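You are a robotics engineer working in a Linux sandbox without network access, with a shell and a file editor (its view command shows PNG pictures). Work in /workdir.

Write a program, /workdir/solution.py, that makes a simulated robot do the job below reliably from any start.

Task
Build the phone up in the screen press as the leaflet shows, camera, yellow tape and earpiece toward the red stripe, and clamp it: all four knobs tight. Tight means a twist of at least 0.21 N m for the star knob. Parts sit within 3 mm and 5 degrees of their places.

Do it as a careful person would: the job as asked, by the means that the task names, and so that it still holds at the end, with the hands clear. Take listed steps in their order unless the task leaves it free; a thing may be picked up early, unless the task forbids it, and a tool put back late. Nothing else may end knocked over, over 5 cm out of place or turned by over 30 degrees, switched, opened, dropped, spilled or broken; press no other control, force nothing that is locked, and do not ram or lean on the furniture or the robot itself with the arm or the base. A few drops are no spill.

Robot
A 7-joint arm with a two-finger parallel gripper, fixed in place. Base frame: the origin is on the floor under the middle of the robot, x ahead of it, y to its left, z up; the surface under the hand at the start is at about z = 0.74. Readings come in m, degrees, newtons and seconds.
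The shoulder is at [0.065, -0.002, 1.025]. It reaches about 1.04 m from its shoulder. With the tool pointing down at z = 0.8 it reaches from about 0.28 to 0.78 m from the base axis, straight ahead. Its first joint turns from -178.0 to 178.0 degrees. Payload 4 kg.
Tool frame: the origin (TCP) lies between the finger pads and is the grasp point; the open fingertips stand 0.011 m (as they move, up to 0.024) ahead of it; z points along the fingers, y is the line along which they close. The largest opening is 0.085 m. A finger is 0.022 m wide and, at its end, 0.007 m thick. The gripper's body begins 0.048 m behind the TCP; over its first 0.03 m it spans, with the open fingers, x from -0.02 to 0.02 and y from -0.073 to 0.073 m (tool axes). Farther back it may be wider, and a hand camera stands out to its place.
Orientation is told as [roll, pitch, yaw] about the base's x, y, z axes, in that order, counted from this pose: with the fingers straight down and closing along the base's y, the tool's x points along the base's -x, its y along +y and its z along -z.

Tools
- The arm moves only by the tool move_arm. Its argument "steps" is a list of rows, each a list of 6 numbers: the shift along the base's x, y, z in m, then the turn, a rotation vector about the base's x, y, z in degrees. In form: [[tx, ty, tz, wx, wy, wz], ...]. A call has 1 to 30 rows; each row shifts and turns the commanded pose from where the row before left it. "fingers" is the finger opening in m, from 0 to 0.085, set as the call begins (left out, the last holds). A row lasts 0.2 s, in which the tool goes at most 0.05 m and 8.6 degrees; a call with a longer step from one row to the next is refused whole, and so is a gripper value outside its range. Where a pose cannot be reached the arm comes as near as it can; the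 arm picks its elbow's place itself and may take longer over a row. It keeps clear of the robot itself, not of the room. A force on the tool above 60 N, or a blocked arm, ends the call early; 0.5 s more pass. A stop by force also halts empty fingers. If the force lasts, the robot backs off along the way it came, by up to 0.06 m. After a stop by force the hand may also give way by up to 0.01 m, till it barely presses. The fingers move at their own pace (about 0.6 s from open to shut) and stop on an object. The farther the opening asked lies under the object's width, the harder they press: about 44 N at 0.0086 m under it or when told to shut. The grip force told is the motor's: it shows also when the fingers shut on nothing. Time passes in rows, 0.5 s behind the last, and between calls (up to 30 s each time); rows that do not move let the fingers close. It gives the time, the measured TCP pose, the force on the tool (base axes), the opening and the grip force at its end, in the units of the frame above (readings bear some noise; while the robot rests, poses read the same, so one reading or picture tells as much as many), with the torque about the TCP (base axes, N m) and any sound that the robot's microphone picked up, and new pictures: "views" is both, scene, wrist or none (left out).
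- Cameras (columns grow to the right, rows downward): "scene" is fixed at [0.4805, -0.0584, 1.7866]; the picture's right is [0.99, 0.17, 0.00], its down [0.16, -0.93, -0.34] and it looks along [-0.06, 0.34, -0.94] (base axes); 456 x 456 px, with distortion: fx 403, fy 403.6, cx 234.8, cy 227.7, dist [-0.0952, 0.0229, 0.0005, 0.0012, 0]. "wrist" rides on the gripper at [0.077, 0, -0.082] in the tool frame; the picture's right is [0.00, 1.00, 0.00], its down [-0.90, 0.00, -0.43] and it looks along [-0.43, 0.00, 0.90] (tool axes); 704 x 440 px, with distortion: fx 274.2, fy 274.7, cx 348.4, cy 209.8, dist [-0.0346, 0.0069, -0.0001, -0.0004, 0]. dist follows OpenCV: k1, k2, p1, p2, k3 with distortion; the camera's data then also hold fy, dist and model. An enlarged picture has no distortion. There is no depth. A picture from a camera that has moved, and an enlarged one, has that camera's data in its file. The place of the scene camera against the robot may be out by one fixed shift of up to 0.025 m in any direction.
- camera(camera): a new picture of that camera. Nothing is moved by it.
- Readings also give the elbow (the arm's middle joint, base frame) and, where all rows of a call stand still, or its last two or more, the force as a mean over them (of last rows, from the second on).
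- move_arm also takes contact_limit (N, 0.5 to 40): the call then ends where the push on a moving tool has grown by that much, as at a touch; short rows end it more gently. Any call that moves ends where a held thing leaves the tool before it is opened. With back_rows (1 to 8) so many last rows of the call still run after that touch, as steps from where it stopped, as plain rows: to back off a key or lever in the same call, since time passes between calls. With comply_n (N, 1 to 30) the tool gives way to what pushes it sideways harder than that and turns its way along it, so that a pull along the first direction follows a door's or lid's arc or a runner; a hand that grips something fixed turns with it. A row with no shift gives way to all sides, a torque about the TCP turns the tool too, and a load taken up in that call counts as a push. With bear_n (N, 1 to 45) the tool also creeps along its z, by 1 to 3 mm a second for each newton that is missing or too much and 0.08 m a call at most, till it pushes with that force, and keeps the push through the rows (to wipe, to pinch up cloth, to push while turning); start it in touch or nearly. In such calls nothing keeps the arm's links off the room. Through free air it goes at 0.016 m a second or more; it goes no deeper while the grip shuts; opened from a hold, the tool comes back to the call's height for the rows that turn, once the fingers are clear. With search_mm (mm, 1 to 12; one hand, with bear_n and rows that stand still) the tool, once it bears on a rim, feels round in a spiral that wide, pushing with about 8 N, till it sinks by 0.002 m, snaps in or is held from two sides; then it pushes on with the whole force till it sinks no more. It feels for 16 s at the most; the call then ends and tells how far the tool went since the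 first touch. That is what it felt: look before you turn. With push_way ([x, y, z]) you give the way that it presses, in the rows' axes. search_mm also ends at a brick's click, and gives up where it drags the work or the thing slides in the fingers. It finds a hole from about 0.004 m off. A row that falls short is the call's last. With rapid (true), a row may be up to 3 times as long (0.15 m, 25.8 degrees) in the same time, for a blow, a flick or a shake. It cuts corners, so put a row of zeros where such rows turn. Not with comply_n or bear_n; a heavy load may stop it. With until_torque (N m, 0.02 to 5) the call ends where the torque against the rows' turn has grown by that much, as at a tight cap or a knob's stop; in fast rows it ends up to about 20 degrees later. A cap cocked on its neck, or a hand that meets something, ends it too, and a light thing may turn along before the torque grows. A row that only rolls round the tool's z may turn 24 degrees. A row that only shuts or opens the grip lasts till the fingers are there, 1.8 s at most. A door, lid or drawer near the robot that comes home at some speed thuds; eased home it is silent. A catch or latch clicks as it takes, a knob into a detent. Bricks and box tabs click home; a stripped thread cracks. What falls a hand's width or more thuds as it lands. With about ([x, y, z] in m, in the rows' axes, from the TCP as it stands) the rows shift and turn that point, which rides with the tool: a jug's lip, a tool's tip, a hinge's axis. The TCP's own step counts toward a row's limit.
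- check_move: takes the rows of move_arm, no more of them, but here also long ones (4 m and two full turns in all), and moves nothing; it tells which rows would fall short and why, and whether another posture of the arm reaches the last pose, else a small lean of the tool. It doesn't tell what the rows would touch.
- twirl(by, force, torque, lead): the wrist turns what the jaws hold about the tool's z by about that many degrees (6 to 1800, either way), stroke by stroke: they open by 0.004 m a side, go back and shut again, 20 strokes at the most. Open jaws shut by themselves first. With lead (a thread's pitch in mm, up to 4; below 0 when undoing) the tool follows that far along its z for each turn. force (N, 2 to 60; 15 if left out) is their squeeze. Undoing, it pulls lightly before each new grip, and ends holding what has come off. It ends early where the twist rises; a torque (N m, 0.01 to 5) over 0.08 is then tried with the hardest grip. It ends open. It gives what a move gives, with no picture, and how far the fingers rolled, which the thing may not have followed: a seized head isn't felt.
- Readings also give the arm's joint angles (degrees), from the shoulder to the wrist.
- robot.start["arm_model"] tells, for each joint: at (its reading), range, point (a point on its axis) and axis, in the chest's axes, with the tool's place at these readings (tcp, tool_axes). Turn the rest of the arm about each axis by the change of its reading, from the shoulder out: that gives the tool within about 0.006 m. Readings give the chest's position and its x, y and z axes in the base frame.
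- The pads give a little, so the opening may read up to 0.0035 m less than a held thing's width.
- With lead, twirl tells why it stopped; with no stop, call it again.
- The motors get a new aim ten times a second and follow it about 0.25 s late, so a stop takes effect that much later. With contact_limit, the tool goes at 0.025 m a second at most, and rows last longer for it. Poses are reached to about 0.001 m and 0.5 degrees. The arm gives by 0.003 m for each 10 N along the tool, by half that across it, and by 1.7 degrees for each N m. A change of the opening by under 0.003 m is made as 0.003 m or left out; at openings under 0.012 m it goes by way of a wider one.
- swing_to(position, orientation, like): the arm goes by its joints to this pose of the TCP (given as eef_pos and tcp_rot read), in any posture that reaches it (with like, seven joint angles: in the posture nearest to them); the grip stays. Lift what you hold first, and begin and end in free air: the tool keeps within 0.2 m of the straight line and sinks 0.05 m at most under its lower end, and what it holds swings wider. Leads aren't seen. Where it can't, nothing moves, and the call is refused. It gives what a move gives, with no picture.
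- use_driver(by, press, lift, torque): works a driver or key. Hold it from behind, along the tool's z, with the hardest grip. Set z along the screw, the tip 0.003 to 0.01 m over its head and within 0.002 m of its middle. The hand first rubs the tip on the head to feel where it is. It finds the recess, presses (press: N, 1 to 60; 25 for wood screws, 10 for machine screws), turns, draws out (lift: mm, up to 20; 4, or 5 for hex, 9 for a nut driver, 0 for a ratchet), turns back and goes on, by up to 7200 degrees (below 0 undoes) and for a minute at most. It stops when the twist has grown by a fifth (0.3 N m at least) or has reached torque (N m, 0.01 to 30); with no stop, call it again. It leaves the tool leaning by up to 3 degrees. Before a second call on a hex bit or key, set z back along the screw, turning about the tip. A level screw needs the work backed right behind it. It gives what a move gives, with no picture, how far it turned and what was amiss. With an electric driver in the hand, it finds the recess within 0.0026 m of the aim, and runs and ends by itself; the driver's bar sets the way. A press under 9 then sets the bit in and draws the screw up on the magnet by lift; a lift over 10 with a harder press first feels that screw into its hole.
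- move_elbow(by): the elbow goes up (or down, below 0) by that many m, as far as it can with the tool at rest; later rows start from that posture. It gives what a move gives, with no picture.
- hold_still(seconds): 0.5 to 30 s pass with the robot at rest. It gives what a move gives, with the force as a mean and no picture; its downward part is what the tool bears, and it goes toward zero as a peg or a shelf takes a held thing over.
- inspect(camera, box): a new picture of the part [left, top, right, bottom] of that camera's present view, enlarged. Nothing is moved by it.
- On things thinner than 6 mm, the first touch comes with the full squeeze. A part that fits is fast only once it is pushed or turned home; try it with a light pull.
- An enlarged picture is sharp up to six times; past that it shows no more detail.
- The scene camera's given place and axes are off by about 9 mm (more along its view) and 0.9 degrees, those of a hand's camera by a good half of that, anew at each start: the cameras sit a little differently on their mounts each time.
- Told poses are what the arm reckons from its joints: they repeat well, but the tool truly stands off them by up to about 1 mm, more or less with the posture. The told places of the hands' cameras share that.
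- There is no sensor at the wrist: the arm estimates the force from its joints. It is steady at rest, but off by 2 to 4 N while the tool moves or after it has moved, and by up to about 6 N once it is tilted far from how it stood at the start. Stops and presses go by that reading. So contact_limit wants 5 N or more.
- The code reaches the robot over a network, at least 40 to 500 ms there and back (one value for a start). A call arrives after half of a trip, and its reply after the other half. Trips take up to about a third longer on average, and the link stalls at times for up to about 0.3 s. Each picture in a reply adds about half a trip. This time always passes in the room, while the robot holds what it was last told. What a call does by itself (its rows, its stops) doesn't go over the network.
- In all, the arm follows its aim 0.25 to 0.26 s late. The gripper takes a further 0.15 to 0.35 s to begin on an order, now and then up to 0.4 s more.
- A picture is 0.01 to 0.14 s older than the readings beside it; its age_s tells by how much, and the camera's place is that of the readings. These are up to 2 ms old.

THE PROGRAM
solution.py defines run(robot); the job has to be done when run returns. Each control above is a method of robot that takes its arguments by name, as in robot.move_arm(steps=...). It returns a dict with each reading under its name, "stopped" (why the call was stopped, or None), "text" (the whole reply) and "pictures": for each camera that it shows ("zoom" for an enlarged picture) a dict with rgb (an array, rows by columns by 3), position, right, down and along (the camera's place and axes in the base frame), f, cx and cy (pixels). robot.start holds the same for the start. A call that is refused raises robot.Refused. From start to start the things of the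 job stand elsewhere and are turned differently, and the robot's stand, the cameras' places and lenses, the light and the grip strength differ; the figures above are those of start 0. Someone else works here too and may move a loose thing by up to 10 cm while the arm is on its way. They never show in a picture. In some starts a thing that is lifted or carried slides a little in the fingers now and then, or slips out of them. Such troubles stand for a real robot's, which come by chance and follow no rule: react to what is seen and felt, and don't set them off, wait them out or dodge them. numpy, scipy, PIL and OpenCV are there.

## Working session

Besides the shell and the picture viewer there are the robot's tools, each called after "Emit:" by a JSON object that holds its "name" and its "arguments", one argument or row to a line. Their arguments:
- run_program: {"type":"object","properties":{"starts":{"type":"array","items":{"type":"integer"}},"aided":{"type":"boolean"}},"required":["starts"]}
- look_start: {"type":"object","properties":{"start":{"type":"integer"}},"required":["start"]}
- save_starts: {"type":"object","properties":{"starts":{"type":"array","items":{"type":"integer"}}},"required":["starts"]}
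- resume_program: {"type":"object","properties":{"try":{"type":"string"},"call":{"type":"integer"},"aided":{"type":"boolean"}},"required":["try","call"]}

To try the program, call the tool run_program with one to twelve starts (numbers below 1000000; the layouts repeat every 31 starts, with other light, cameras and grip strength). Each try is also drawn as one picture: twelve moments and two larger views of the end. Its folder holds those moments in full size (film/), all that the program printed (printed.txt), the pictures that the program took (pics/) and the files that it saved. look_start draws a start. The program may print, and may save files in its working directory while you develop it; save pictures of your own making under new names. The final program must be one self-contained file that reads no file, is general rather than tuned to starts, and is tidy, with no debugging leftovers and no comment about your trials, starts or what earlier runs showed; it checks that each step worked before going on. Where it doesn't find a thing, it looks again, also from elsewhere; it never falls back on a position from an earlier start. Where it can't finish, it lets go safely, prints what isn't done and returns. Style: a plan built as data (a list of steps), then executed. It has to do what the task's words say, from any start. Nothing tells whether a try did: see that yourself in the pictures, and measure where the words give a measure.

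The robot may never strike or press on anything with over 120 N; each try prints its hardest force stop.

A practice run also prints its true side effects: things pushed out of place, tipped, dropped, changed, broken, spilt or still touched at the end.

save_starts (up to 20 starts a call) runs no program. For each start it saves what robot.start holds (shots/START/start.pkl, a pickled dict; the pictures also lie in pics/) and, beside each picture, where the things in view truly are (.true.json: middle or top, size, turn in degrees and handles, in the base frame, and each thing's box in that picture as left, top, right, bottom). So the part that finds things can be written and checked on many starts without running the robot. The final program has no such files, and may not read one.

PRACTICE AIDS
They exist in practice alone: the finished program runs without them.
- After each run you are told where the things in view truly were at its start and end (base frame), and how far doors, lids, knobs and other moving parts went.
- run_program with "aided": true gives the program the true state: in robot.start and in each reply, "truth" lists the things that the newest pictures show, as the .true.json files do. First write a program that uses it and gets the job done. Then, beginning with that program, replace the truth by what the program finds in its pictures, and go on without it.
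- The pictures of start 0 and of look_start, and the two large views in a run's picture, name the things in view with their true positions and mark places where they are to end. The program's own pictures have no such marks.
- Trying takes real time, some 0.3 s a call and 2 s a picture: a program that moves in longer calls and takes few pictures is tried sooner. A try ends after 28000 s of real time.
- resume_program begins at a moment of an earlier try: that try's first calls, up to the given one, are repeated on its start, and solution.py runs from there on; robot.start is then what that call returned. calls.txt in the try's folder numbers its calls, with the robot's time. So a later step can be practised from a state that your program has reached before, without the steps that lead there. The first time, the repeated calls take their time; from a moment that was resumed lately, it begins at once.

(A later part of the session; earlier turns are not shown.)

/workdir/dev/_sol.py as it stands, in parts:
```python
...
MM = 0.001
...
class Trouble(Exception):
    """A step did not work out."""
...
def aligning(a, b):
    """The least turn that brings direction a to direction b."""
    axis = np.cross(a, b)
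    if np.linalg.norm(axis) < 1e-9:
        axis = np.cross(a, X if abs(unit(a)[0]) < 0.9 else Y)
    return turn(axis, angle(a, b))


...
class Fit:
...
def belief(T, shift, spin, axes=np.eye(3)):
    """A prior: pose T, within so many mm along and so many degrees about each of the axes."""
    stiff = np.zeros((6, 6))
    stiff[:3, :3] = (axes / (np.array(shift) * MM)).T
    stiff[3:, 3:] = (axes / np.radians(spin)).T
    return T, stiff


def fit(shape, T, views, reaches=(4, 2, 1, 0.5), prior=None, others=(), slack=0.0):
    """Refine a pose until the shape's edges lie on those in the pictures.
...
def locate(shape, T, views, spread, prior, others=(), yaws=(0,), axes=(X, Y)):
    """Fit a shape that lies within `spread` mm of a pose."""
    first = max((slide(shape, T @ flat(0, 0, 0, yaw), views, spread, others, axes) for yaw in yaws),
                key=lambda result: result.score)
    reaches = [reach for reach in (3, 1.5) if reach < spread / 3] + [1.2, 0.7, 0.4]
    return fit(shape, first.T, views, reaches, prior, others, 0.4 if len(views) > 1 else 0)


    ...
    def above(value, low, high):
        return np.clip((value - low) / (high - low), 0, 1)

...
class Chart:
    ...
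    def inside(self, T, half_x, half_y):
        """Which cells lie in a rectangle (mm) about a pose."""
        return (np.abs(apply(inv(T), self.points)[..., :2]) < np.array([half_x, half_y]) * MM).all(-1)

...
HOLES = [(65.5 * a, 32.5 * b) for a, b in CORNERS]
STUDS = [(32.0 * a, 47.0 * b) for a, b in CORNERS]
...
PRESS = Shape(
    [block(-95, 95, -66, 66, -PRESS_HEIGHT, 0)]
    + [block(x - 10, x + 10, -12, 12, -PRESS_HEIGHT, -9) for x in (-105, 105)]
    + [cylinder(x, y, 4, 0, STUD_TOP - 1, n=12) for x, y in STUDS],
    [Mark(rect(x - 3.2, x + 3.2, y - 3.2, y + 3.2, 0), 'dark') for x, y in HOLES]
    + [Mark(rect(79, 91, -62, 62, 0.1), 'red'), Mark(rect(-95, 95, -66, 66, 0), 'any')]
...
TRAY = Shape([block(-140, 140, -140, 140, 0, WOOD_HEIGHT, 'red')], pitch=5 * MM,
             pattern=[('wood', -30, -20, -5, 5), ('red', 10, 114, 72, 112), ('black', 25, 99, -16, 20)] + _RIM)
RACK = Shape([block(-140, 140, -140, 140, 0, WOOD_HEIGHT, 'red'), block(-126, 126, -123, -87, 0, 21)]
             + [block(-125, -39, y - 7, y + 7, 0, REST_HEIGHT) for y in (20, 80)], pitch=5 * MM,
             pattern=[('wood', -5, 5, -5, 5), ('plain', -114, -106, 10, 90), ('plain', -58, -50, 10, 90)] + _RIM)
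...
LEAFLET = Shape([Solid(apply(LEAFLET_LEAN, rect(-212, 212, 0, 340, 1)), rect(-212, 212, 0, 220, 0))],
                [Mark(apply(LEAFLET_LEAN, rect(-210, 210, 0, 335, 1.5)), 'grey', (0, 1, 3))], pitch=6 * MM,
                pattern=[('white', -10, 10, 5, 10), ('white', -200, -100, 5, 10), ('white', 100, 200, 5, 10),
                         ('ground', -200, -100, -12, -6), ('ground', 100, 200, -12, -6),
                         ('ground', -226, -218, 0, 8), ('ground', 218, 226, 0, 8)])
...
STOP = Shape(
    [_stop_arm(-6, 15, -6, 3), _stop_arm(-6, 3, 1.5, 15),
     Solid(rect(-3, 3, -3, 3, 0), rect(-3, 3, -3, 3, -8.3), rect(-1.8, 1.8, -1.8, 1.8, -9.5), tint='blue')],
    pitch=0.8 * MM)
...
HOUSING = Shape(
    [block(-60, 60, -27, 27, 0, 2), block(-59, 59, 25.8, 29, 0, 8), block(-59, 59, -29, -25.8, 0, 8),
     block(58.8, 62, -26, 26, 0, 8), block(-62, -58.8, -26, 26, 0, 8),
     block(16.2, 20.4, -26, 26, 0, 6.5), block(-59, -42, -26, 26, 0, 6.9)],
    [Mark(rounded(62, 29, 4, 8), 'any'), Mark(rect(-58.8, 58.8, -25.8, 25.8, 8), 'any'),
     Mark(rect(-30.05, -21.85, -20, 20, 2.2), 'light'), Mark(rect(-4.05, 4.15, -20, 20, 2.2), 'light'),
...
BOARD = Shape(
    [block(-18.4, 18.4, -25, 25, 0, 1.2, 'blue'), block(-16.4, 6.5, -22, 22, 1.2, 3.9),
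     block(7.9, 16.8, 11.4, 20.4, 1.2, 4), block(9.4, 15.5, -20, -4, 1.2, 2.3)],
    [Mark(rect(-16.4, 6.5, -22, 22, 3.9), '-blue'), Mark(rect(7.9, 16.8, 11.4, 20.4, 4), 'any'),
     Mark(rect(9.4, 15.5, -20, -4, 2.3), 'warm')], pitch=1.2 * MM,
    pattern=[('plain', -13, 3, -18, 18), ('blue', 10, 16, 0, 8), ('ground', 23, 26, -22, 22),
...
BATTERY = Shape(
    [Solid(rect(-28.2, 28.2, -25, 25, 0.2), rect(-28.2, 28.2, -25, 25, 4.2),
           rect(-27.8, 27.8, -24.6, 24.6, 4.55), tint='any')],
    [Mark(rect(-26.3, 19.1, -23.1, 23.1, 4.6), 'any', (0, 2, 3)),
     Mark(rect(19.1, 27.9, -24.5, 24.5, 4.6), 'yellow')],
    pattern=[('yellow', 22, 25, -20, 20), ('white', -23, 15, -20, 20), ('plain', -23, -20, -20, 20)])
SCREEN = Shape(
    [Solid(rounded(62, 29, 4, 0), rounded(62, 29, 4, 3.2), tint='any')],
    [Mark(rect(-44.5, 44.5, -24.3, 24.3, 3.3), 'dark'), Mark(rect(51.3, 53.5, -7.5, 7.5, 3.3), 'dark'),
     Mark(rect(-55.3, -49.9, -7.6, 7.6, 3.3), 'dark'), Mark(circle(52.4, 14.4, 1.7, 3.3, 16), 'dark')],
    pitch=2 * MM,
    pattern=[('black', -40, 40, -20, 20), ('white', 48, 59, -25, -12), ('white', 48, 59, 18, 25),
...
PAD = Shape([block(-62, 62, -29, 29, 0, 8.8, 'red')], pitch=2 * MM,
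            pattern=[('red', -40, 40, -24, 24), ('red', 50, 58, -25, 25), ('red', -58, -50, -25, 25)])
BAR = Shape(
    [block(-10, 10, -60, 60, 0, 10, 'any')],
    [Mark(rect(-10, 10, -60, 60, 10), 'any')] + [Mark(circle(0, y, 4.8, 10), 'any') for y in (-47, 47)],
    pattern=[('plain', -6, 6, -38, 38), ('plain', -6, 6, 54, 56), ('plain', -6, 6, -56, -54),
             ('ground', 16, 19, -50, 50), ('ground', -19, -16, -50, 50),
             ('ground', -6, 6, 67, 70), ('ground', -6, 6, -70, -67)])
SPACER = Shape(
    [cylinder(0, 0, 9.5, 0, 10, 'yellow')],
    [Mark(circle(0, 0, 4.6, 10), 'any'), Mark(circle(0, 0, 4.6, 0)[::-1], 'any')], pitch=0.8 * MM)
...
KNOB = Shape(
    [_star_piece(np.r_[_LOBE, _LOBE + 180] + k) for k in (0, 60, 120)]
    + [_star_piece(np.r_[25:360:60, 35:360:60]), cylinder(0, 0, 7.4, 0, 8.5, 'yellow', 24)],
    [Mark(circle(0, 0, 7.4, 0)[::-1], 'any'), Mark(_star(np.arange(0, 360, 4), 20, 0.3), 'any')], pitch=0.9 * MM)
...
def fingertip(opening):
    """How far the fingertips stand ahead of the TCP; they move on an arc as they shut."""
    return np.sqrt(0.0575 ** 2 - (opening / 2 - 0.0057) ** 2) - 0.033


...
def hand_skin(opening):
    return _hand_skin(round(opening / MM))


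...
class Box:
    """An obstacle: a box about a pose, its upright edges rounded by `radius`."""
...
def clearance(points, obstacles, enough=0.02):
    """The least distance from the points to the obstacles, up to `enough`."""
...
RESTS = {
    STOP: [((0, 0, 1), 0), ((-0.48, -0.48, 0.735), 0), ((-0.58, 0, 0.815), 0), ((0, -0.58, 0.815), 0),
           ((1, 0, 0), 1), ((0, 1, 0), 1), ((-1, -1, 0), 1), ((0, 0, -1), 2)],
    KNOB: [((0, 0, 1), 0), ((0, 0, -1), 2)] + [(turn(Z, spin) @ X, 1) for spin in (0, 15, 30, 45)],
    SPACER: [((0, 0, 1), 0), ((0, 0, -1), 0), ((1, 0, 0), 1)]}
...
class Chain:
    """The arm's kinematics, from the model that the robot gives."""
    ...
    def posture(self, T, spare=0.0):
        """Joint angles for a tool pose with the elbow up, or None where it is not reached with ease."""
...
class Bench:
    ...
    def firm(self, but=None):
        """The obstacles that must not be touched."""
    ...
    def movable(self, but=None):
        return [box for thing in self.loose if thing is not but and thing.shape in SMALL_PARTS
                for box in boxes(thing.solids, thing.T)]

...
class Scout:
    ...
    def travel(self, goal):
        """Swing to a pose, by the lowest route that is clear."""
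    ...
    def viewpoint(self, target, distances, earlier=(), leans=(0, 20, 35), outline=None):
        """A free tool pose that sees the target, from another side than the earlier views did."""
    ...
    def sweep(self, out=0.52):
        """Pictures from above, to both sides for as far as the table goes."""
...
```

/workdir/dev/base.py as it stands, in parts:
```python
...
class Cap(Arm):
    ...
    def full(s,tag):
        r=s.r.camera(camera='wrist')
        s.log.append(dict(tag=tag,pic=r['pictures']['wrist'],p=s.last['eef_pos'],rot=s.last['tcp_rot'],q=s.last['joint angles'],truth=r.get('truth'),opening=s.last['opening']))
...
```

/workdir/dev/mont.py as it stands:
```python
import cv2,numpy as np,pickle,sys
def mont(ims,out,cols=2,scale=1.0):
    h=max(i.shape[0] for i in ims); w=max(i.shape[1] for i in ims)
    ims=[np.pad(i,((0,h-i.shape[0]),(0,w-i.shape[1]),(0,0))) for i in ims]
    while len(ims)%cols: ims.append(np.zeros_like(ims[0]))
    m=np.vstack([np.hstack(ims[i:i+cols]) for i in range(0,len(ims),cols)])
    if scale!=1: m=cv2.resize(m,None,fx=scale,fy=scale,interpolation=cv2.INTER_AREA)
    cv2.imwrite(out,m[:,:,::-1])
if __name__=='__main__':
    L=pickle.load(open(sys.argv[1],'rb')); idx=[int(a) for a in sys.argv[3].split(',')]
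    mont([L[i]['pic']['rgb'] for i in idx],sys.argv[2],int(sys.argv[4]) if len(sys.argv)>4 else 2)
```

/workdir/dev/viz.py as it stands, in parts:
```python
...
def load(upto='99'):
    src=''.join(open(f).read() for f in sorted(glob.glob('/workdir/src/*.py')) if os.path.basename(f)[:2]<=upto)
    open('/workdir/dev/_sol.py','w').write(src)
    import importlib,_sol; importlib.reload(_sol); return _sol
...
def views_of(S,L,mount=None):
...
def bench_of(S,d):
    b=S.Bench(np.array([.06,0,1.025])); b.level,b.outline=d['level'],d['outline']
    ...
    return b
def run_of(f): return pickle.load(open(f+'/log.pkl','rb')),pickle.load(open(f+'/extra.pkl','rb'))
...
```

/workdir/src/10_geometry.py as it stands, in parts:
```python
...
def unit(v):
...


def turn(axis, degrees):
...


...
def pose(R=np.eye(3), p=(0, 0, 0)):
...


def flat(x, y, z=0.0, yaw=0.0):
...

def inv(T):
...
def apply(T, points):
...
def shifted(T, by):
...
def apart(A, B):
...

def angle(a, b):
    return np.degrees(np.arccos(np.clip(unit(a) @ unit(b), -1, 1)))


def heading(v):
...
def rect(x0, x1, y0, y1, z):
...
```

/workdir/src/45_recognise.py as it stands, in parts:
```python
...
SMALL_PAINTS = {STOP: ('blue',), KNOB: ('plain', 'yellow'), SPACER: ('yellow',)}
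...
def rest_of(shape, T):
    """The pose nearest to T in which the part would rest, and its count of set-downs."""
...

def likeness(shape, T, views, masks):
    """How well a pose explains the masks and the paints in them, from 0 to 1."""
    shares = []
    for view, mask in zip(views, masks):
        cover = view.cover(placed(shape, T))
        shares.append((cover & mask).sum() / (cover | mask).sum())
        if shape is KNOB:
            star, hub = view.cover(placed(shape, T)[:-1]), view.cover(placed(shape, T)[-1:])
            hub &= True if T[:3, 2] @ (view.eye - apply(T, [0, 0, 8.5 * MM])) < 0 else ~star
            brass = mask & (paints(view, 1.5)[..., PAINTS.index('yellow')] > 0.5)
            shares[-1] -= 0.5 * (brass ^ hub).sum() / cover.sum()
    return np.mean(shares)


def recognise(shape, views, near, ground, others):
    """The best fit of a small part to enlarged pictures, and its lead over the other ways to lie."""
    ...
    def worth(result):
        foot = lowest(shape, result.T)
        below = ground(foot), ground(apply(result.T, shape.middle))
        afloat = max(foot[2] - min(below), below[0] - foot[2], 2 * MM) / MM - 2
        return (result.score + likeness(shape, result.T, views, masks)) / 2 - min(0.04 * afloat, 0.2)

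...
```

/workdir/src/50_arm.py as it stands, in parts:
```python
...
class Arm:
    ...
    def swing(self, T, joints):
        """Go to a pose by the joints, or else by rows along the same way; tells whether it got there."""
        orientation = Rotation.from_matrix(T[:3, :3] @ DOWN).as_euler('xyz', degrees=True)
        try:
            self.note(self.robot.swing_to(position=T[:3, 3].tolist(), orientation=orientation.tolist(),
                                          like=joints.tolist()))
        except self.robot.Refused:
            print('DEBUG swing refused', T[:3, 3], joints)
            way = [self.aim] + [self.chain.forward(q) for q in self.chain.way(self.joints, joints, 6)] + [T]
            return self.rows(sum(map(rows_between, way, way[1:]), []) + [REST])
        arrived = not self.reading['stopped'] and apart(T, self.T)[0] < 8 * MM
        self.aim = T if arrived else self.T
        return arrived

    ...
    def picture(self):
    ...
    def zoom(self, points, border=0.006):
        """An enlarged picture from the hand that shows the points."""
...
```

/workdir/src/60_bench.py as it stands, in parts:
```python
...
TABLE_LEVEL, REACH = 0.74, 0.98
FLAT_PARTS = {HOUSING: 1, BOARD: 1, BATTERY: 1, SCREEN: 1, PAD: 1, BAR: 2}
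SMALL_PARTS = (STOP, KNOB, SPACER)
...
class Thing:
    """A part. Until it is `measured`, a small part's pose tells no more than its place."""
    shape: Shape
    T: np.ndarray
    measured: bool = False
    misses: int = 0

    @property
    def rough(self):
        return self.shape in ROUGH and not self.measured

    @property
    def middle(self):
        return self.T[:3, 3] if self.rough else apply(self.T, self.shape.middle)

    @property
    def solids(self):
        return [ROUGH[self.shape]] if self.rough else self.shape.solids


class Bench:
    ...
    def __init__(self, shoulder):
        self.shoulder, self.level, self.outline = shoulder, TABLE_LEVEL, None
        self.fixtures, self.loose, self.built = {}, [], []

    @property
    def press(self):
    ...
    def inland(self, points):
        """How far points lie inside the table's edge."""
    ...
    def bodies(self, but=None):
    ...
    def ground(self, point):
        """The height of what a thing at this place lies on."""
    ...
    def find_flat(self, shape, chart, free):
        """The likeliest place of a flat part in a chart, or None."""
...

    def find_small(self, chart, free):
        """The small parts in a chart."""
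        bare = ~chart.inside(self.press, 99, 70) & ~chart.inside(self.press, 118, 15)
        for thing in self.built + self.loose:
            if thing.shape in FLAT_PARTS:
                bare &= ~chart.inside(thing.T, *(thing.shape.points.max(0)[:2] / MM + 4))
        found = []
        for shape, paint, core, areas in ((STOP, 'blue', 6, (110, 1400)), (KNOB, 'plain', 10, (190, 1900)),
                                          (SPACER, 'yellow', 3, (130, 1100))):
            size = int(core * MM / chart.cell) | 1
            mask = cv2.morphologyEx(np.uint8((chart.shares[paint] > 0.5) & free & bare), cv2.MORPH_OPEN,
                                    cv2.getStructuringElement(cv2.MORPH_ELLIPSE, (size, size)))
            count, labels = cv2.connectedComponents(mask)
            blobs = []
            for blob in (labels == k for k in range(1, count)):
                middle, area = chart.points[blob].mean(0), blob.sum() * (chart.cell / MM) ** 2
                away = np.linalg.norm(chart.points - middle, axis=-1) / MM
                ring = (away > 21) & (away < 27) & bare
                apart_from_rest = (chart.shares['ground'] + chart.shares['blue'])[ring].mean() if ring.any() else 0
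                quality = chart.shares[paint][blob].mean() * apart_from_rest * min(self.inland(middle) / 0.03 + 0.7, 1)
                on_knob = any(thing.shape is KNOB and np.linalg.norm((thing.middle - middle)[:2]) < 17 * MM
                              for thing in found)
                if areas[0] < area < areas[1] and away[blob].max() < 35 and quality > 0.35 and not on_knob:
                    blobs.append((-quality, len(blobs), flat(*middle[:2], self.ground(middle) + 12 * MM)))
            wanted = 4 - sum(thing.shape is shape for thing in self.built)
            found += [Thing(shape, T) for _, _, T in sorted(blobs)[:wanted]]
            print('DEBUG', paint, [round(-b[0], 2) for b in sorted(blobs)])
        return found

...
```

View /workdir/start0/pics/000_scene.png

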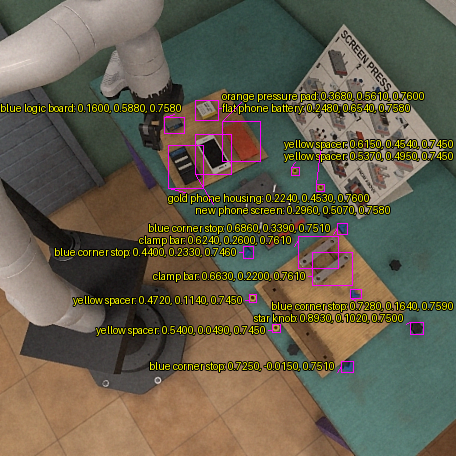

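View /workdir/dev/leaf1.png

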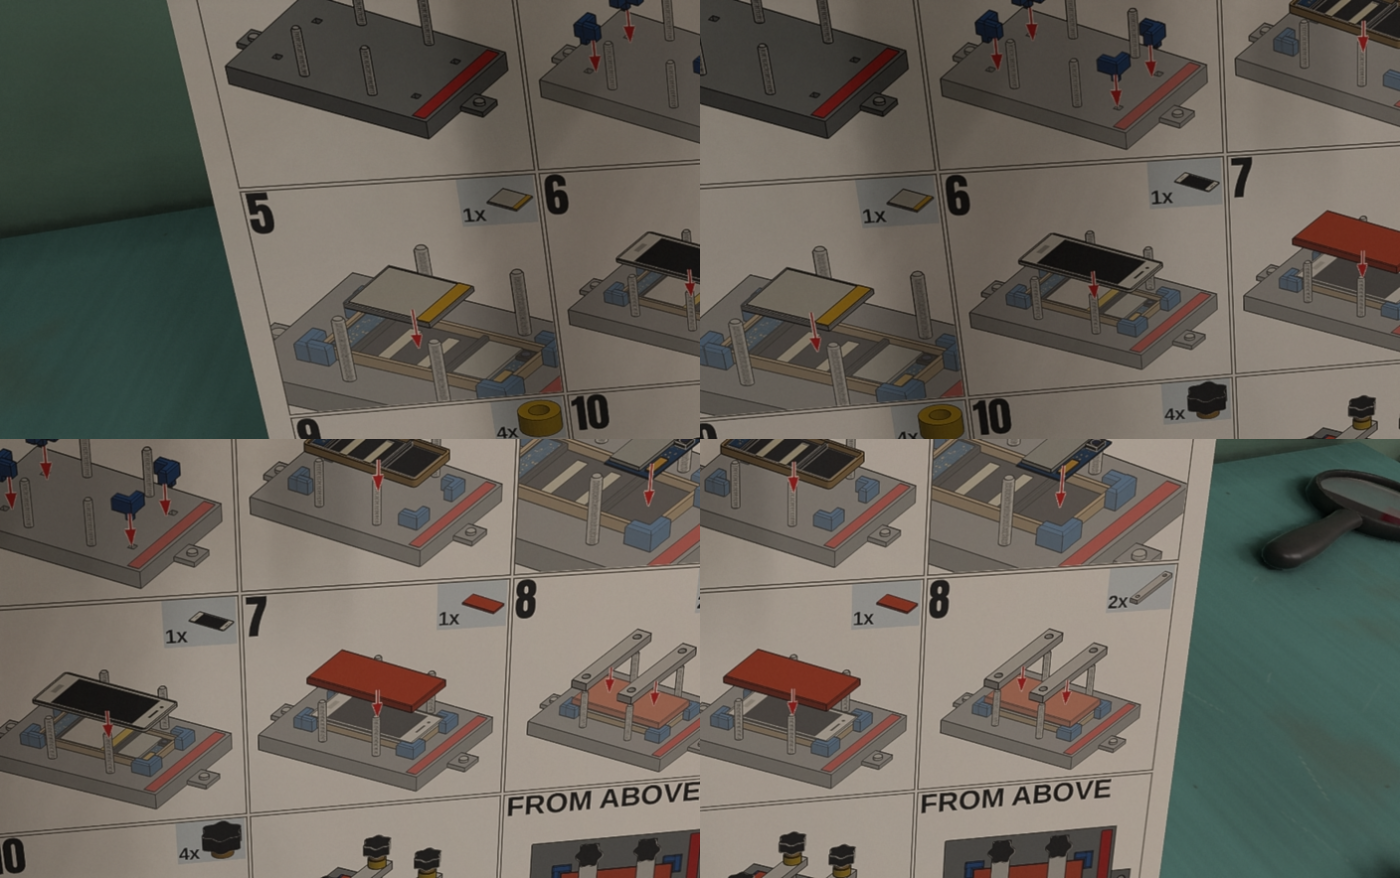

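```bash
cd /workdir
python3 - <<'E'
import re
p='src/50_arm.py'; s=open(p).read()
s=s.replace("            print('DEBUG swing refused', T[:3, 3], joints)\n","")
open(p,'w').write(s)
p='src/60_bench.py'; s=open(p).read()
s=s.replace("            print('DEBUG', paint, [round(-b[0], 2) for b in sorted(blobs)])\n","")
old=s[s.index("    def find_small(self, chart, free):"):]
new='''    def missing(self, shape):
        """How many parts of a shape are not accounted for."""
        return FLAT_PARTS.get(shape, 4) - sum(thing.shape is shape for thing in self.built + self.loose)

    def find_small(self, chart, free):
        """Add the small parts in a chart that are not yet listed."""
        bare = ~chart.inside(self.press, 99, 70) & ~chart.inside(self.press, 118, 15)
        for thing in self.built + self.loose:
            if thing.shape in FLAT_PARTS:
                bare &= ~chart.inside(thing.T, *(thing.shape.points.max(0)[:2] / MM + 4))
        for shape, paint, core, areas in ((STOP, 'blue', 6, (110, 1400)), (KNOB, 'plain', 10, (190, 1900)),
                                          (SPACER, 'yellow', 3, (130, 1100))):
            size = int(core * MM / chart.cell) | 1
            mask = cv2.morphologyEx(np.uint8((chart.shares[paint] > 0.5) & free & bare), cv2.MORPH_OPEN,
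                                    cv2.getStructuringElement(cv2.MORPH_ELLIPSE, (size, size)))
            count, labels = cv2.connectedComponents(mask)
            found = []
            for blob in (labels == k for k in range(1, count)):
                middle, area = chart.points[blob].mean(0), blob.sum() * (chart.cell / MM) ** 2
                away = np.linalg.norm(chart.points - middle, axis=-1) / MM
                ring = (away > 21) & (away < 27) & bare
                alone = (chart.shares['ground'] + chart.shares['blue'])[ring].mean() if ring.any() else 0
                quality = (chart.shares[paint][blob].mean() * alone * min(self.inland(middle) / 0.03 + 0.7, 1)
                           * 0.75 ** sum(kind is shape and gap(place, middle) < 0.02 for kind, place in self.duds))
                listed = any(gap(thing.middle, middle) < 17 * MM for thing in self.loose
                             if thing.shape is shape or (thing.shape, shape) == (KNOB, SPACER))
                if areas[0] < area < areas[1] and away[blob].max() < 35 and quality > 0.35 and not listed:
                    found.append(Thing(shape, flat(*middle[:2], self.ground(middle) + 12 * MM), doubt=1 - quality))
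            self.loose += sorted(found, key=lambda thing: thing.doubt)[:max(self.missing(shape), 0)]

    def refresh(self, views, middle, half=0.14):
        """Bring the list of the small parts about a place up to date."""
        chart, free = self.chart(views, middle, half)
        for thing in [thing for thing in self.loose if thing.shape in SMALL_PARTS]:
            spot = chart.inside(flat(*thing.middle), 9, 9)
            paint = sum(chart.shares[paint] for paint in SMALL_PAINTS[thing.shape])
            if spot.sum() > 50 and chart.seen[spot].all() and paint[spot].mean() < 0.25:
                self.loose.remove(thing)
        self.find_small(chart, free)

    def find_parts(self, views):
        """List anew all parts that are not built in, and the bare spots to set one down on."""
        chart, free = self.chart(views, self.shoulder, REACH)
        self.loose = []
        for shape in FLAT_PARTS:
            home = self.fixtures.get(RACK if shape is BAR else TRAY)
            areas = [free] if home is None else [free & chart.inside(home, 150, 150), free]
            for _ in range(self.missing(shape)):
                thing = next(filter(None, (self.find_flat(shape, chart, area) for area in areas)), None)
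                self.loose += [thing] if thing else []
        self.find_small(chart, free)
        room = np.maximum(*(cv2.distanceTransform(cv2.medianBlur(np.uint8(free & (chart.shares[paint] > 0.5)), 5),
                                                  cv2.DIST_L2, 5) for paint in ('table', 'wood')))
        self.spots = [(point, space) for point, space in zip(chart.points[::10, ::10].reshape(-1, 3),
                                                             room[::10, ::10].ravel() * chart.cell) if space > 0.03]

    def bare_spots(self, but=None):
        """Places with room about them that the hand reaches from all sides, the best first."""
        def cost(spot):
            point, space = spot
            space = min([space] + [gap(point, thing.middle) - thing.shape.radius
                                   for thing in self.loose if thing is not but])
            leaflet = apply(inv(self.fixtures[LEAFLET]), point)[:2] if LEAFLET in self.fixtures else np.ones(2)
            beside = np.linalg.norm(np.maximum(np.abs(leaflet - [0, 0.13]) - [0.21, 0.13], 0))
            return (abs(gap(point, self.shoulder) - 0.53) * 2 + max(0.08 - space, 0) * 10 + max(0.2 - beside, 0) * 2
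                    + 0.2 * gap(point, self.press[:3, 3]))

        return [np.r_[point[:2], self.ground(point)] for point, _ in sorted(self.spots, key=cost)]
'''
s=s.replace(old,new)
s=s.replace("    misses: int = 0\n","    doubt: float = 0.0\n")
s=s.replace("        self.fixtures, self.loose, self.built = {}, [], []\n","        self.fixtures, self.loose, self.built = {}, [], []\n        self.duds, self.spots = [], []\n")
open(p,'w').write(s)
p='src/10_geometry.py'; s=open(p).read()
s=s.replace('''def angle(a, b):''','''def gap(a, b):
    """The distance between two points as seen from above."""
    return np.hypot(a[0] - b[0], a[1] - b[1])


def angle(a, b):''')
open(p,'w').write(s)
p='src/45_recognise.py'; s=open(p).read()
s=s.replace('''        below = ground(foot), ground(apply(result.T, shape.middle))
        afloat = max(foot[2] - min(below), below[0] - foot[2], 2 * MM) / MM - 2
''','''        afloat = max(abs(foot[2] - ground(foot)) / MM - 2, 0)
        afloat += 1.5 * (ground(foot) > ground(apply(result.T, shape.middle)))
''')
open(p,'w').write(s)
E
cat > src/55_grips.py <<'E'
# ---------------------------------------------------------------- how the parts can be held

@dataclass
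class Grips:
    """Poses of the tool in a part's frame, the part's width at each and how weak a hold that is."""
    poses: np.ndarray
    widths: np.ndarray
    weakness: np.ndarray

    def __add__(self, other):
        return Grips(*(np.concatenate(pair) for pair in zip(vars(self).values(), vars(other).values())))

    def __getitem__(self, some):
        return Grips(self.poses[some], self.widths[some], self.weakness[some])

    def leans(self, up):
        """How far the tool leans with this direction of the part up."""
        return np.degrees(np.arccos(np.clip(-self.poses[:, :3, 2] @ up, -1, 1)))

    def lowest(self, up, play):
        """The level of the fingertips' lowest corner along this direction, shut or opened by `play`."""
        x, y, z, origin = np.abs(self.poses[:, :3, 0] @ up), np.abs(self.poses[:, :3, 1] @ up), \
            self.poses[:, :3, 2] @ up, self.poses[:, :3, 3] @ up
        return np.minimum(*(origin + z * fingertip(opening) - x * 11 * MM - y * (opening / 2 + 7.5 * MM)
                            for opening in (self.widths, self.widths + play)))


def grips_at(axis, way, points, width, weakness):
    """The grips that close along `axis`, point along `way` and have the fingertips at the points (mm)."""
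    poses = [pose(R, point * MM - way * fingertip(width * MM))
             for R in (np.column_stack([np.cross(y, way), y, way]) for y in (axis, -axis)) for point in points]
    return Grips(np.array(poses).reshape(-1, 4, 4), np.full(len(poses), width * MM), np.tile(weakness, 2))


def slanted_grips(axis, width, corner, across, along, weakness=0.0):
    """Grips from all sides on a patch (mm) that both pads can press."""
    spots = np.array(corner) + [a * np.array(across) + b * np.array(along)
                                for a, b in product(np.linspace(0, 1, 7), np.linspace(0, 1, 13))]
    axis, middle, grips = unit(axis), spots.mean(0), []
    depth, aside = np.array(list(product(np.arange(-1, 9), (0, -3, 3, -6, 6)))).T[:, :, None]
    for way in (turn(axis, spin) @ (-Z if abs(axis[2]) < 0.5 else X) for spin in np.arange(0, 360, 7.5)):
        side = np.cross(axis, way)
        share = (((spots - middle) @ way < depth - 1) & (np.abs((spots - middle) @ side - aside) < 10.5)).mean(1)
        cost = weakness + 6 * (1 - share) ** 2 + np.abs(aside[:, 0]) / 8 + depth[:, 0] / 50
        grips.append(grips_at(axis, way, (middle + depth * way + aside * side)[share > 0.3], width, cost[share > 0.3]))
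    return sum(grips[1:], grips[0])


@lru_cache(maxsize=None)
def grips_of(shape):
    if shape is STOP:
        return (slanted_grips(Y, 21, (-6, 4.5, 0), (9, 0, 0), (0, 0, 12))
                + slanted_grips(X, 21, (4.5, -6, 0), (0, 9, 0), (0, 0, 12))
                + slanted_grips((1, -1, 0), 29.7, (4.5, 4.5, 0), (0, 0, 0), (0, 0, 12), 0.5)
                + slanted_grips(Z, 23, (-1.8, -1.8, 2), (3.6, 0, 0), (0, 3.6, 0), 3))
    if shape is SPACER:
        return sum((slanted_grips(turn(Z, spin) @ X, 19, (0, 0, 0), (0, 0, 0), (0, 0, 10))
                    for spin in range(0, 180, 15)), slanted_grips(Z, 10, (-6, -6, 5), (12, 0, 0), (0, 12, 0), 1))
    if shape is KNOB:
        some = [slanted_grips(turn(Z, spin) @ X, 26 if spin % 60 else 29.3, (0, 0, 9), (0, 0, 0), (0, 0, 10.5),
                              0 if spin % 60 else 0.7) for spin in range(0, 180, 30)]
        return sum(some[1:], some[0])
    axis, width, tips = {HOUSING: (Y, 58, (0, 0, 2.2)), BOARD: (Y, 44, (-4, 0, 1.7)), BATTERY: (Y, 50, (0, 0, 2.0)),
                         SCREEN: (Y, 58, (0, 0, 0.3)), PAD: (Y, 58, (0, 0, 2.2)), BAR: (X, 20, (0, 0, 2.2))}[shape]
    return grips_at(axis, -Z, np.array([tips]), width, [0.0])


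E
cat > src/70_find.py <<'E'
class Finder(Scout):
    """Finds a part and measures how it lies."""

    def close_up(self, thing, border=0.006):
        if thing.shape in SMALL_PARTS:
            return self.arm.zoom(thing.middle + rect(-22, 22, -22, 22, 0), 0)
        return self.arm.zoom(apply(thing.T, thing.shape.points), border)

    def find(self, shape):
        """A loose part of this shape, measured."""
        bench, sweeps = self.bench, [0.52, 0.64, 0.42]
        while True:
            things = [thing for thing in bench.loose if thing.shape is shape]
            if things:
                thing = min(things, key=lambda thing: thing.doubt + gap(thing.middle, self.arm.T[:3, 3]) / 4)
                if self.examine_small(thing) if shape in SMALL_PARTS else self.examine_flat(thing):
                    return thing
            elif sweeps:
                bench.find_parts(self.sweep(sweeps.pop(0)))
            else:
                raise Trouble('the part is nowhere in sight')

    def examine_small(self, thing):
        """Measure a small part and its close neighbours; tells whether it is there."""
        bench, views = self.bench, {thing: []}
        for count in range(1, 5):
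            self.travel(self.viewpoint(thing.middle, (0.17, 0.21), views[thing]))
            if count == 1:
                bench.refresh([self.arm.picture()], thing.middle)
                if thing not in bench.loose:
                    return False
                views.update({other: [] for other in bench.loose if other.rough and gap(other.middle, thing.middle) < 0.05})
            for each in views:
                views[each].append(self.close_up(each))
            if count > 1 and self.identify(thing, views[thing], 0.06 if count < 4 else 0):
                for other in list(views)[1:]:
                    self.identify(other, views[other], 0.03)
                return True
        bench.loose.remove(thing)
        bench.duds.append((thing.shape, thing.middle))
        return False

    def identify(self, thing, views, lead):
        """Set a small part's pose from its pictures, if they leave no doubt of it."""
        bench, shape = self.bench, thing.shape
        result, ahead = recognise(shape, views, thing.middle, bench.ground, bench.bodies(thing))
        if result.score < 0.6 or ahead < lead:
            return False
        T, rest = result.T, rest_of(shape, result.T)[0]
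        if apart(T, rest)[1] < 5:
            foot = lowest(shape, rest)
            rest = shifted(rest, Z * np.clip(bench.ground(foot) - foot[2], -1.5 * MM, 1.5 * MM))
            T = fit(shape, rest, views, (1, 0.5), belief(rest, (2, 2, 0.03), (0.05, 0.05, 5)), bench.bodies(thing), 0.5).T
        thing.T, thing.measured = canonical(shape, T), True
        return True

    def examine_flat(self, thing):
        """Measure a flat part; tells whether it is there."""
        bench, shape, views = self.bench, thing.shape, []
        self.travel(self.viewpoint(thing.middle, (0.22, 0.26)))
        bench.loose.remove(thing)
        found = bench.find_flat(shape, *bench.chart([self.arm.picture()], thing.middle, 0.19))
        if not found:
            return False
        thing.T = found.T
        bench.loose.append(thing)
        for count in range(1, 5):
            if count > 1:
                self.travel(self.viewpoint(thing.middle, (0.19, 0.23), views))
            views.append(self.close_up(thing, 0.015))
            if count > 1:
                starts = [flat(*thing.T[:2, 3], bench.level + height * MM, heading(thing.T[:3, 0]) + yaw)
                          for height in (REST_HEIGHT, WOOD_HEIGHT, 0) for yaw in (0, 180)]
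                result = max((locate(shape, T, views, 8, belief(T, (6, 6, 3), (3, 3, 6)), bench.bodies(thing), (-3, 0, 3))
                              for T in starts), key=lambda result: result.score)
                if result.score > 0.55:
                    thing.T, thing.measured = self.laid(shape, result.T, views, bench.bodies(thing)), True
                    return True
        bench.loose.remove(thing)
        return False

    def laid(self, shape, T, views, others):
        """A flat part's pose, made level and set on its support where it is close to that."""
        level = min((self.bench.level + height * MM for height in (REST_HEIGHT, WOOD_HEIGHT, 0)),
                    key=lambda z: abs(z - T[2, 3]))
        if angle(T[:3, 2], Z) > 2 or abs(level - T[2, 3]) > 1.5 * MM:
            return T
        T = flat(*T[:2, 3], level, heading(T[:3, 0]))
        return fit(shape, T, views, (1, 0.5), belief(T, (2, 2, 0.03), (0.02, 0.02, 3)), others, 0.5).T


E
python3 - <<'E'
p='/workdir/src/45_recognise.py'; s=open(p).read()
s=s.replace('''def likeness(shape''','''def canonical(shape, T):
    """A spacer looks the same either way up and at any spin: give it its z up and its y level."""
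    if shape is not SPACER:
        return T
    R = turn(Z, heading(T[:3, 2] * np.sign(T[2, 2]))) @ turn(Y, min(angle(T[:3, 2], Z), angle(T[:3, 2], -Z)))
    return pose(R, apply(T, shape.middle) - R @ shape.middle)


def likeness(shape''')
open(p,'w').write(s)
E
grep -n "rest_of" -r src | head
```

```text
src/45_recognise.py:77:def rest_of(shape, T):
src/70_find.py:49:        T, rest = result.T, rest_of(shape, result.T)[0]
```

```bash
cd /workdir
sed -i 's/np.arange(0, 360, 7.5))/range(0, 360, 5))/' src/55_grips.py
cat > src/58_plan.py <<'E'
# ---------------------------------------------------------------- the job

@dataclass(eq=False)
class Step:
    """One part and its seat on the press.

    `entry`: how high (mm) over its seat the part first meets anything.
    `drop`: how high (mm) over its seat it is when the fingers can go no deeper.
    `push`: the force (N) that takes it home.
    `yaws`: the turns about z that leave it the same.
    `lean`: how far the hand may lean while it sets the part in.
    `guide`: the thing whose edges show where the seat is.
    """
    name: str
    shape: Shape
    seat: np.ndarray
    entry: float
    drop: float = 0.0
    push: float = 8.0
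    yaws: tuple = (0,)
    lean: float = 1.0
    guide: Shape = PRESS


def seat(x, y, z, yaw=0):
    return flat(x * MM, y * MM, z * MM, yaw)


ANY_YAW = tuple(range(0, 360, 30))
PLAN = (
    [Step(f'corner stop {k + 1}', STOP, seat(x, y, 0, 90 * k), 9.5, push=15, lean=23) for k, (x, y) in enumerate(HOLES)]
    + [Step('housing', HOUSING, seat(0, 0, 0), 13.5),
       Step('logic board', BOARD, seat(39.6, 0, 2.2), 5.8, drop=4.1, guide=HOUSING),
       Step('battery', BATTERY, seat(-12.95, 0, 2.2), 5.8, drop=3.8, guide=HOUSING),
       Step('screen', SCREEN, seat(0, 0, 8), 5.5),
       Step('pressure pad', PAD, seat(0, 0, 11.3), 2.2, yaws=(0, 180))]
    + [Step(f'clamp bar {k + 1}', BAR, seat(x, 0, 20.1), 27.4, yaws=(0, 180)) for k, x in enumerate((-32, 32))]
    + [Step(f'spacer {k + 1}', SPACER, seat(x, y, 30.1), 17.4, yaws=ANY_YAW, lean=23) for k, (x, y) in enumerate(STUDS)]
    + [Step(f'star knob {k + 1}', KNOB, seat(x, y, 40.1), 7.4, drop=6.4, yaws=ANY_YAW) for k, (x, y) in enumerate(STUDS)])


E
cat > src/75_choose.py <<'E'
# ---------------------------------------------------------------- choosing a grip

APPROACH, STEEPEST = 0.035, 53
WIDE_PLAY, NARROW_PLAY = 12 * MM, 6 * MM


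@dataclass
class Move:
    """How a part is picked up, and where it goes: to its seat, or down again to be gripped anew."""
    grip: np.ndarray
    width: float
    play: float
    goal: np.ndarray
    final: bool


class Chooser:
    """Chooses the move that takes a measured part nearest to its seat."""

    def __init__(self, chain, bench, thing, step):
        self.chain, self.bench, self.thing, self.step = chain, bench, thing, step
        self.firm, self.movable = bench.firm(thing), bench.movable(thing)
        self.spots = bench.bare_spots(thing)[:12:4]

    def reached(self, T, way):
        return all(self.chain.posture(shifted(T, share * way)) is not None for share in (0, 1))

    @staticmethod
    def swept(T, width, play, way):
        opened = apply(T, hand_skin(width + play))
        return np.vstack([apply(T, hand_skin(width))] + [opened + share * way for share in (0, 0.25, 0.5, 1)])

    def picking(self, grip, width):
        """What it costs to pick the part up by a grip, and how far to open; None if it cannot be done."""
        T = self.thing.T @ grip
        way, options = -APPROACH * T[:3, 2], []
        if self.reached(T, way):
            for cost, play in ((0, WIDE_PLAY), (0.5, NARROW_PLAY)):
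                points = self.swept(T, width, play, way)
                if clearance(points, self.firm, 2 * MM) > 0.9 * MM:
                    options.append((cost + (2 * MM - clearance(points, self.movable, 2 * MM)) / MM, play))
                    if options[-1][0] == 0:
                        break
        return min(options, default=None)

    def seating(self, grip, width):
        """The part's seat, turned so that the hand can set it in by this grip, or None."""
        goals = [self.bench.press @ self.step.seat @ flat(0, 0, 0, yaw) for yaw in self.step.yaws]
        goals = [goal for goal in goals if self.reached(goal @ grip, 0.05 * Z)]
        for goal in sorted(goals, key=lambda goal: np.abs(self.chain.posture(goal @ grip)[4:7:2]).sum()):
            if self.thing.shape in FLAT_PARTS or clearance(
                    self.swept(goal @ grip, width, NARROW_PLAY, 0.03 * Z), self.firm + self.movable, 2 * MM) > 1.2 * MM:
                return goal

    def resting(self, grip, width, up):
        """A pose on a bare spot, with this direction up, that the hand can set the part down in, or None."""
        shape, R = self.thing.shape, aligning(up, Z)
        for spot, side in product(self.spots, (90, -90, 60, -60)):
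            turned = turn(Z, heading(spot - self.bench.shoulder) + side - heading(R @ grip[:3, 2])) @ R
            goal = pose(turned, spot - turned @ shape.middle)
            goal[2, 3] += spot[2] - lowest(shape, goal)[2]
            way = -APPROACH * (goal @ grip)[:3, 2]
            if self.reached(goal @ grip, way) and clearance(
                    self.swept(goal @ grip, width, NARROW_PLAY, way), self.firm + self.movable, 2 * MM) > 1.2 * MM:
                return goal

    def candidates(self, grips):
        """(cost, grip's index, the direction that is to be up or None for the seat), the cheapest first."""
        shape, T = self.thing.shape, self.thing.T
        floor = min(self.bench.ground(self.thing.middle + 0.015 * way) for way in (X, -X, Y, -Y))
        lean = grips.leans(T[2, :3])
        usable = (lean < STEEPEST) & (grips.lowest(T[2, :3], NARROW_PLAY) > floor - T[2, 3] + 0.9 * MM)
        base = grips.weakness + (lean / 30) ** 2
        final = usable & (grips.leans(Z) < self.step.lean)
        if shape is KNOB:
            final &= np.linalg.norm(grips.poses[:, :2, 3], axis=1) < 0.5 * MM
        result = [(cost, k, None) for cost, k in zip((base + (grips.leans(Z) / 15) ** 2)[final], np.flatnonzero(final))]
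        now = rest_of(shape, T)[1] if shape in RESTS else None
        for up, count in RESTS.get(shape, ()):
            up = unit(up)
            good = usable & (grips.leans(up) < STEEPEST) & (grips.lowest(up, NARROW_PLAY) > (shape.points @ up).min() + 1.2 * MM)
            costs = base + (grips.leans(up) / 30) ** 2 + 8 + 8 * count + 8 * (count >= now > 0)
            result += [(cost, k, up) for cost, k in zip(costs[good], np.flatnonzero(good))]
        return sorted(result, key=lambda candidate: candidate[0])

    def choose(self):
        grips, picks, best = grips_of(self.thing.shape), {}, (np.inf, None)
        for cost, k, up in self.candidates(grips):
            if cost >= best[0] or (best[1] and len(picks) > 2500):
                break
            grip, width = grips.poses[k], grips.widths[k]
            if k not in picks:
                picks[k] = self.picking(grip, width)
            if picks[k] and cost + picks[k][0] < best[0]:
                goal = self.seating(grip, width) if up is None else self.resting(grip, width, up)
                if goal is not None:
                    best = cost + picks[k][0], Move(grip, width, picks[k][1], goal, up is None)
        if not best[1]:
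            raise Trouble('the part cannot be gripped where it lies')
        return best[1]


E
cat > dev/p1.py <<'E'
import sys,time; sys.path.insert(0,'dev')
from viz import *
S=load('79'); N={id(v):k for k,v in vars(S).items() if isinstance(v,S.Shape)}
np.set_printoptions(suppress=True,precision=2,linewidth=170)
for f in sys.argv[1:]:
    L,E=run_of(f); b=bench_of(S,E['bench']); st=pickle.load(open('shots/%s/start.pkl'%f.split('start')[1],'rb'))
    ch=S.Chain(st); b.shoulder=ch.shoulder
    loose=b.loose; b.find_parts(views_of(S,[l for l in L if l['tag']=='survey'],E['mount'])); b.loose=loose
    print(f,'spots',[np.round(s[:2],2) for s in b.bare_spots()[:12:4]])
    cache=f+'/meas.pkl'
    if os.path.exists(cache): M=pickle.load(open(cache,'rb'))
    else:
        M={}; F=S.Finder.__new__(S.Finder); F.bench=b
        for k,t in enumerate(b.loose):
            V=views_of(S,[l for l in L if l['tag']=='small%d'%k][1:])
            if len(V)>=2 and F.identify(t,V,0): M[k]=t.T
        pickle.dump(M,open(cache,'wb'))
    for k,T in M.items(): b.loose[k].T,b.loose[k].measured=T,True
    for k,t in enumerate(list(b.loose)):
        if t.rough: continue
        step=[s for s in S.PLAN if s.shape is t.shape][k%2]; T0=t.T; out=[]
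        for i in range(5):
            t0=time.time()
            try: m=S.Chooser(ch,b,t,step).choose()
            except S.Trouble as e: out.append('FAIL %.1fs'%(time.time()-t0)); break
            P=t.T@m.grip; Q=m.goal@m.grip
            out.append('[w%.0f+%.0f %.0f>%.0f %s %.1fs]'%(m.width*1e3,m.play*1e3,S.angle(P[:3,2],-S.Z),S.angle(Q[:3,2],-S.Z),'seat' if m.final else 't%.0f'%S.angle(m.goal[:3,2],S.Z),time.time()-t0))
            if m.final: break
            t.T=S.canonical(t.shape,m.goal)
        t.T=T0
        if len(out)>1 or t.shape is S.STOP or 'FAIL' in out[0]: print(' ',k,N[id(t.shape)],'r%.2f tilt %.0f'%(S.gap(t.middle,b.shoulder*0),S.angle(T0[:3,2],S.Z)),' '.join(out))
E
time python3 dev/p1.py runs/012_start0 runs/013_start5 runs/013_start7
```

```text
runs/012_start0 spots [array([0.64, 0.08]), array([0.56, 0.16]), array([0.62, 0.1 ])]Traceback (most recent call last):
  File "/workdir/dev/p1.py", line 21, in <module>
    step=[s for s in S.PLAN if s.shape is t.shape][k%2]; T0=t.T; out=[]
         ~~~~~~~~~~~~~~~~~~~~~~~~~~~~~~~~~~~~~~~~~^^^^^
IndexError: list index out of range

real	0m28.030s
user	0m28.661s
sys	0m0.616s
```

```bash
cd /workdir; sed -i 's/\[k%2\]/[-(k%2)]/' dev/p1.py; time python3 dev/p1.py runs/012_start0 runs/013_start5 runs/013_start7
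```

```text
runs/012_start0 spots [array([0.64, 0.08]), array([0.56, 0.16]), array([0.62, 0.1 ])]
  7 STOP r0.73 tilt 0 [w21+12 5>5 seat 7.3s]
  8 STOP r0.50 tilt 43 [w30+12 23>20 seat 0.6s]
  9 STOP r0.76 tilt 0 [w21+12 0>0 seat 0.4s]
  14 KNOB r0.90 tilt 0 [w26+12 20>20 t0 0.3s] [w26+12 0>0 seat 0.3s]
  15 KNOB r0.87 tilt 0 [w26+12 20>20 t0 0.3s] [w26+12 0>0 seat 0.3s]
runs/013_start5 spots [array([0.58, 0.08]), array([0.58, 0.1 ]), array([0.  , 0.64])]
  7 STOP r0.64 tilt 43 [w21+6 29>5 t35 3.0s] [w21+12 50>15 seat 2.6s]
  8 STOP r0.65 tilt 0 [w21+6 0>0 seat 1.4s]
  9 STOP r0.40 tilt 180 [w21+12 0>0 t180 0.3s] [w21+12 0>0 t180 0.3s] [w21+12 0>0 t180 0.3s] [w21+12 0>0 t180 0.3s] [w21+12 0>0 t180 0.3s]
  10 STOP r0.44 tilt 0 [w21+12 0>0 seat 0.5s]
  12 KNOB r0.74 tilt 90 [w26+12 16>16 t90 0.3s] [w26+12 15>15 t90 0.3s] [w26+12 15>15 t90 0.3s] [w26+12 15>15 t90 0.3s] [w26+12 15>15 t90 0.3s]
runs/013_start7 spots [array([0.04, 0.56]), array([ 0.66, -0.  ]), array([0.64, 0.02])]
  7 STOP r0.52 tilt 43 [w21+6 34>15 seat 0.8s]
  8 STOP r0.44 tilt 0 [w21+12 0>0 seat 0.6s]
  9 STOP r0.84 tilt 0 [w21+12 10>10 seat 0.4s]
  10 STOP r0.51 tilt 0 [w21+12 0>0 seat 0.6s]
  11 KNOB r0.71 tilt 90 FAIL 0.3s
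  12 KNOB r0.91 tilt 0 [w26+12 25>25 t0 0.3s] [w26+12 0>0 seat 0.3s]
  13 KNOB r0.80 tilt 0 [w26+12 5>5 t0 0.3s] [w26+12 0>0 seat 0.3s]
  14 KNOB r0.80 tilt 0 [w26+12 5>5 t0 0.3s] [w26+12 0>0 seat 0.3s]
  18 SPACER r0.77 tilt 90 FAIL 0.3s
real	1m31.600s
user	1m33.577s
sys	0m1.417s
```

```bash
cd /workdir; cat > dev/p2.py <<'E'
import sys,time; sys.path.insert(0,'dev')
from viz import *
S=load('79'); st=pickle.load(open('shots/5/start.pkl','rb')); ch=S.Chain(st); print(ch.range)
np.set_printoptions(suppress=True,precision=1,linewidth=170)
floor=[S.Box(S.pose(p=(0,0,-0.26)),np.array([3,3,1.]))]
for r in (0.4,0.5,0.6,0.7):
  for way in (0,45,90,135,180):
    out=[]
    for cam in (0,180):
        ok=[t for t in range(0,65,5) if ch.posture(S.pose(S.turn(S.Z,way)@S.turn(S.Y,-t)@S.turn(S.Z,cam)@S.DOWN,(r,0,0.765))) is not None]
        out.append((min(ok),max(ok)) if ok else None)
    print(r,way,out,end=' | ')
  print()
for cam in (0,180):
    o=[]
    for t in range(30,65,5):
        R=S.turn(S.Y,-t)@S.turn(S.Z,cam)@S.DOWN; p=S.hand_skin(0.03)@R.T; tip=R@[0,0,S.fingertip(0.03)]
        o.append((t,round(float(tip[2]-p[:,2].min())*1e3,1)))
    print(cam,'cam z',(R@[.077,0,-.082])[2].round(3),o)
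E
python3 dev/p2.py
```

```text
[[-175.  175.]
 [-126.  126.]
 [-175.  175.]
 [   2.  145.]
 [-175.  175.]
 [-117.  117.]
 [-175.  175.]]
0.4 0 [None, (0, 0)] | 0.4 45 [(0, 20), (0, 20)] | 0.4 90 [(0, 60), (0, 45)] | 0.4 135 [(0, 60), (0, 60)] | 0.4 180 [(0, 60), None] | 
0.5 0 [None, (0, 10)] | 0.5 45 [(0, 60), (0, 35)] | 0.5 90 [(0, 60), (0, 60)] | 0.5 135 [(0, 60), (0, 60)] | 0.5 180 [(0, 50), None] | 
0.6 0 [None, (0, 15)] | 0.6 45 [(0, 60), (0, 50)] | 0.6 90 [(0, 60), (0, 60)] | 0.6 135 [(0, 45), (0, 45)] | 0.6 180 [(0, 35), None] | 
0.7 0 [None, (0, 20)] | 0.7 45 [(0, 60), (0, 60)] | 0.7 90 [(0, 60), (0, 60)] | 0.7 135 [(0, 20), (0, 20)] | 0.7 180 [(0, 15), None] | 
0 cam z -0.026 [(30, 5.5), (35, 6.3), (40, 7.1), (45, 8.7), (50, 20.7), (55, 32.6), (60, 44.2)]
180 cam z 0.108 [(30, 5.5), (35, 6.3), (40, 7.1), (45, 7.8), (50, 8.4), (55, 9.0), (60, 14.5)]
```

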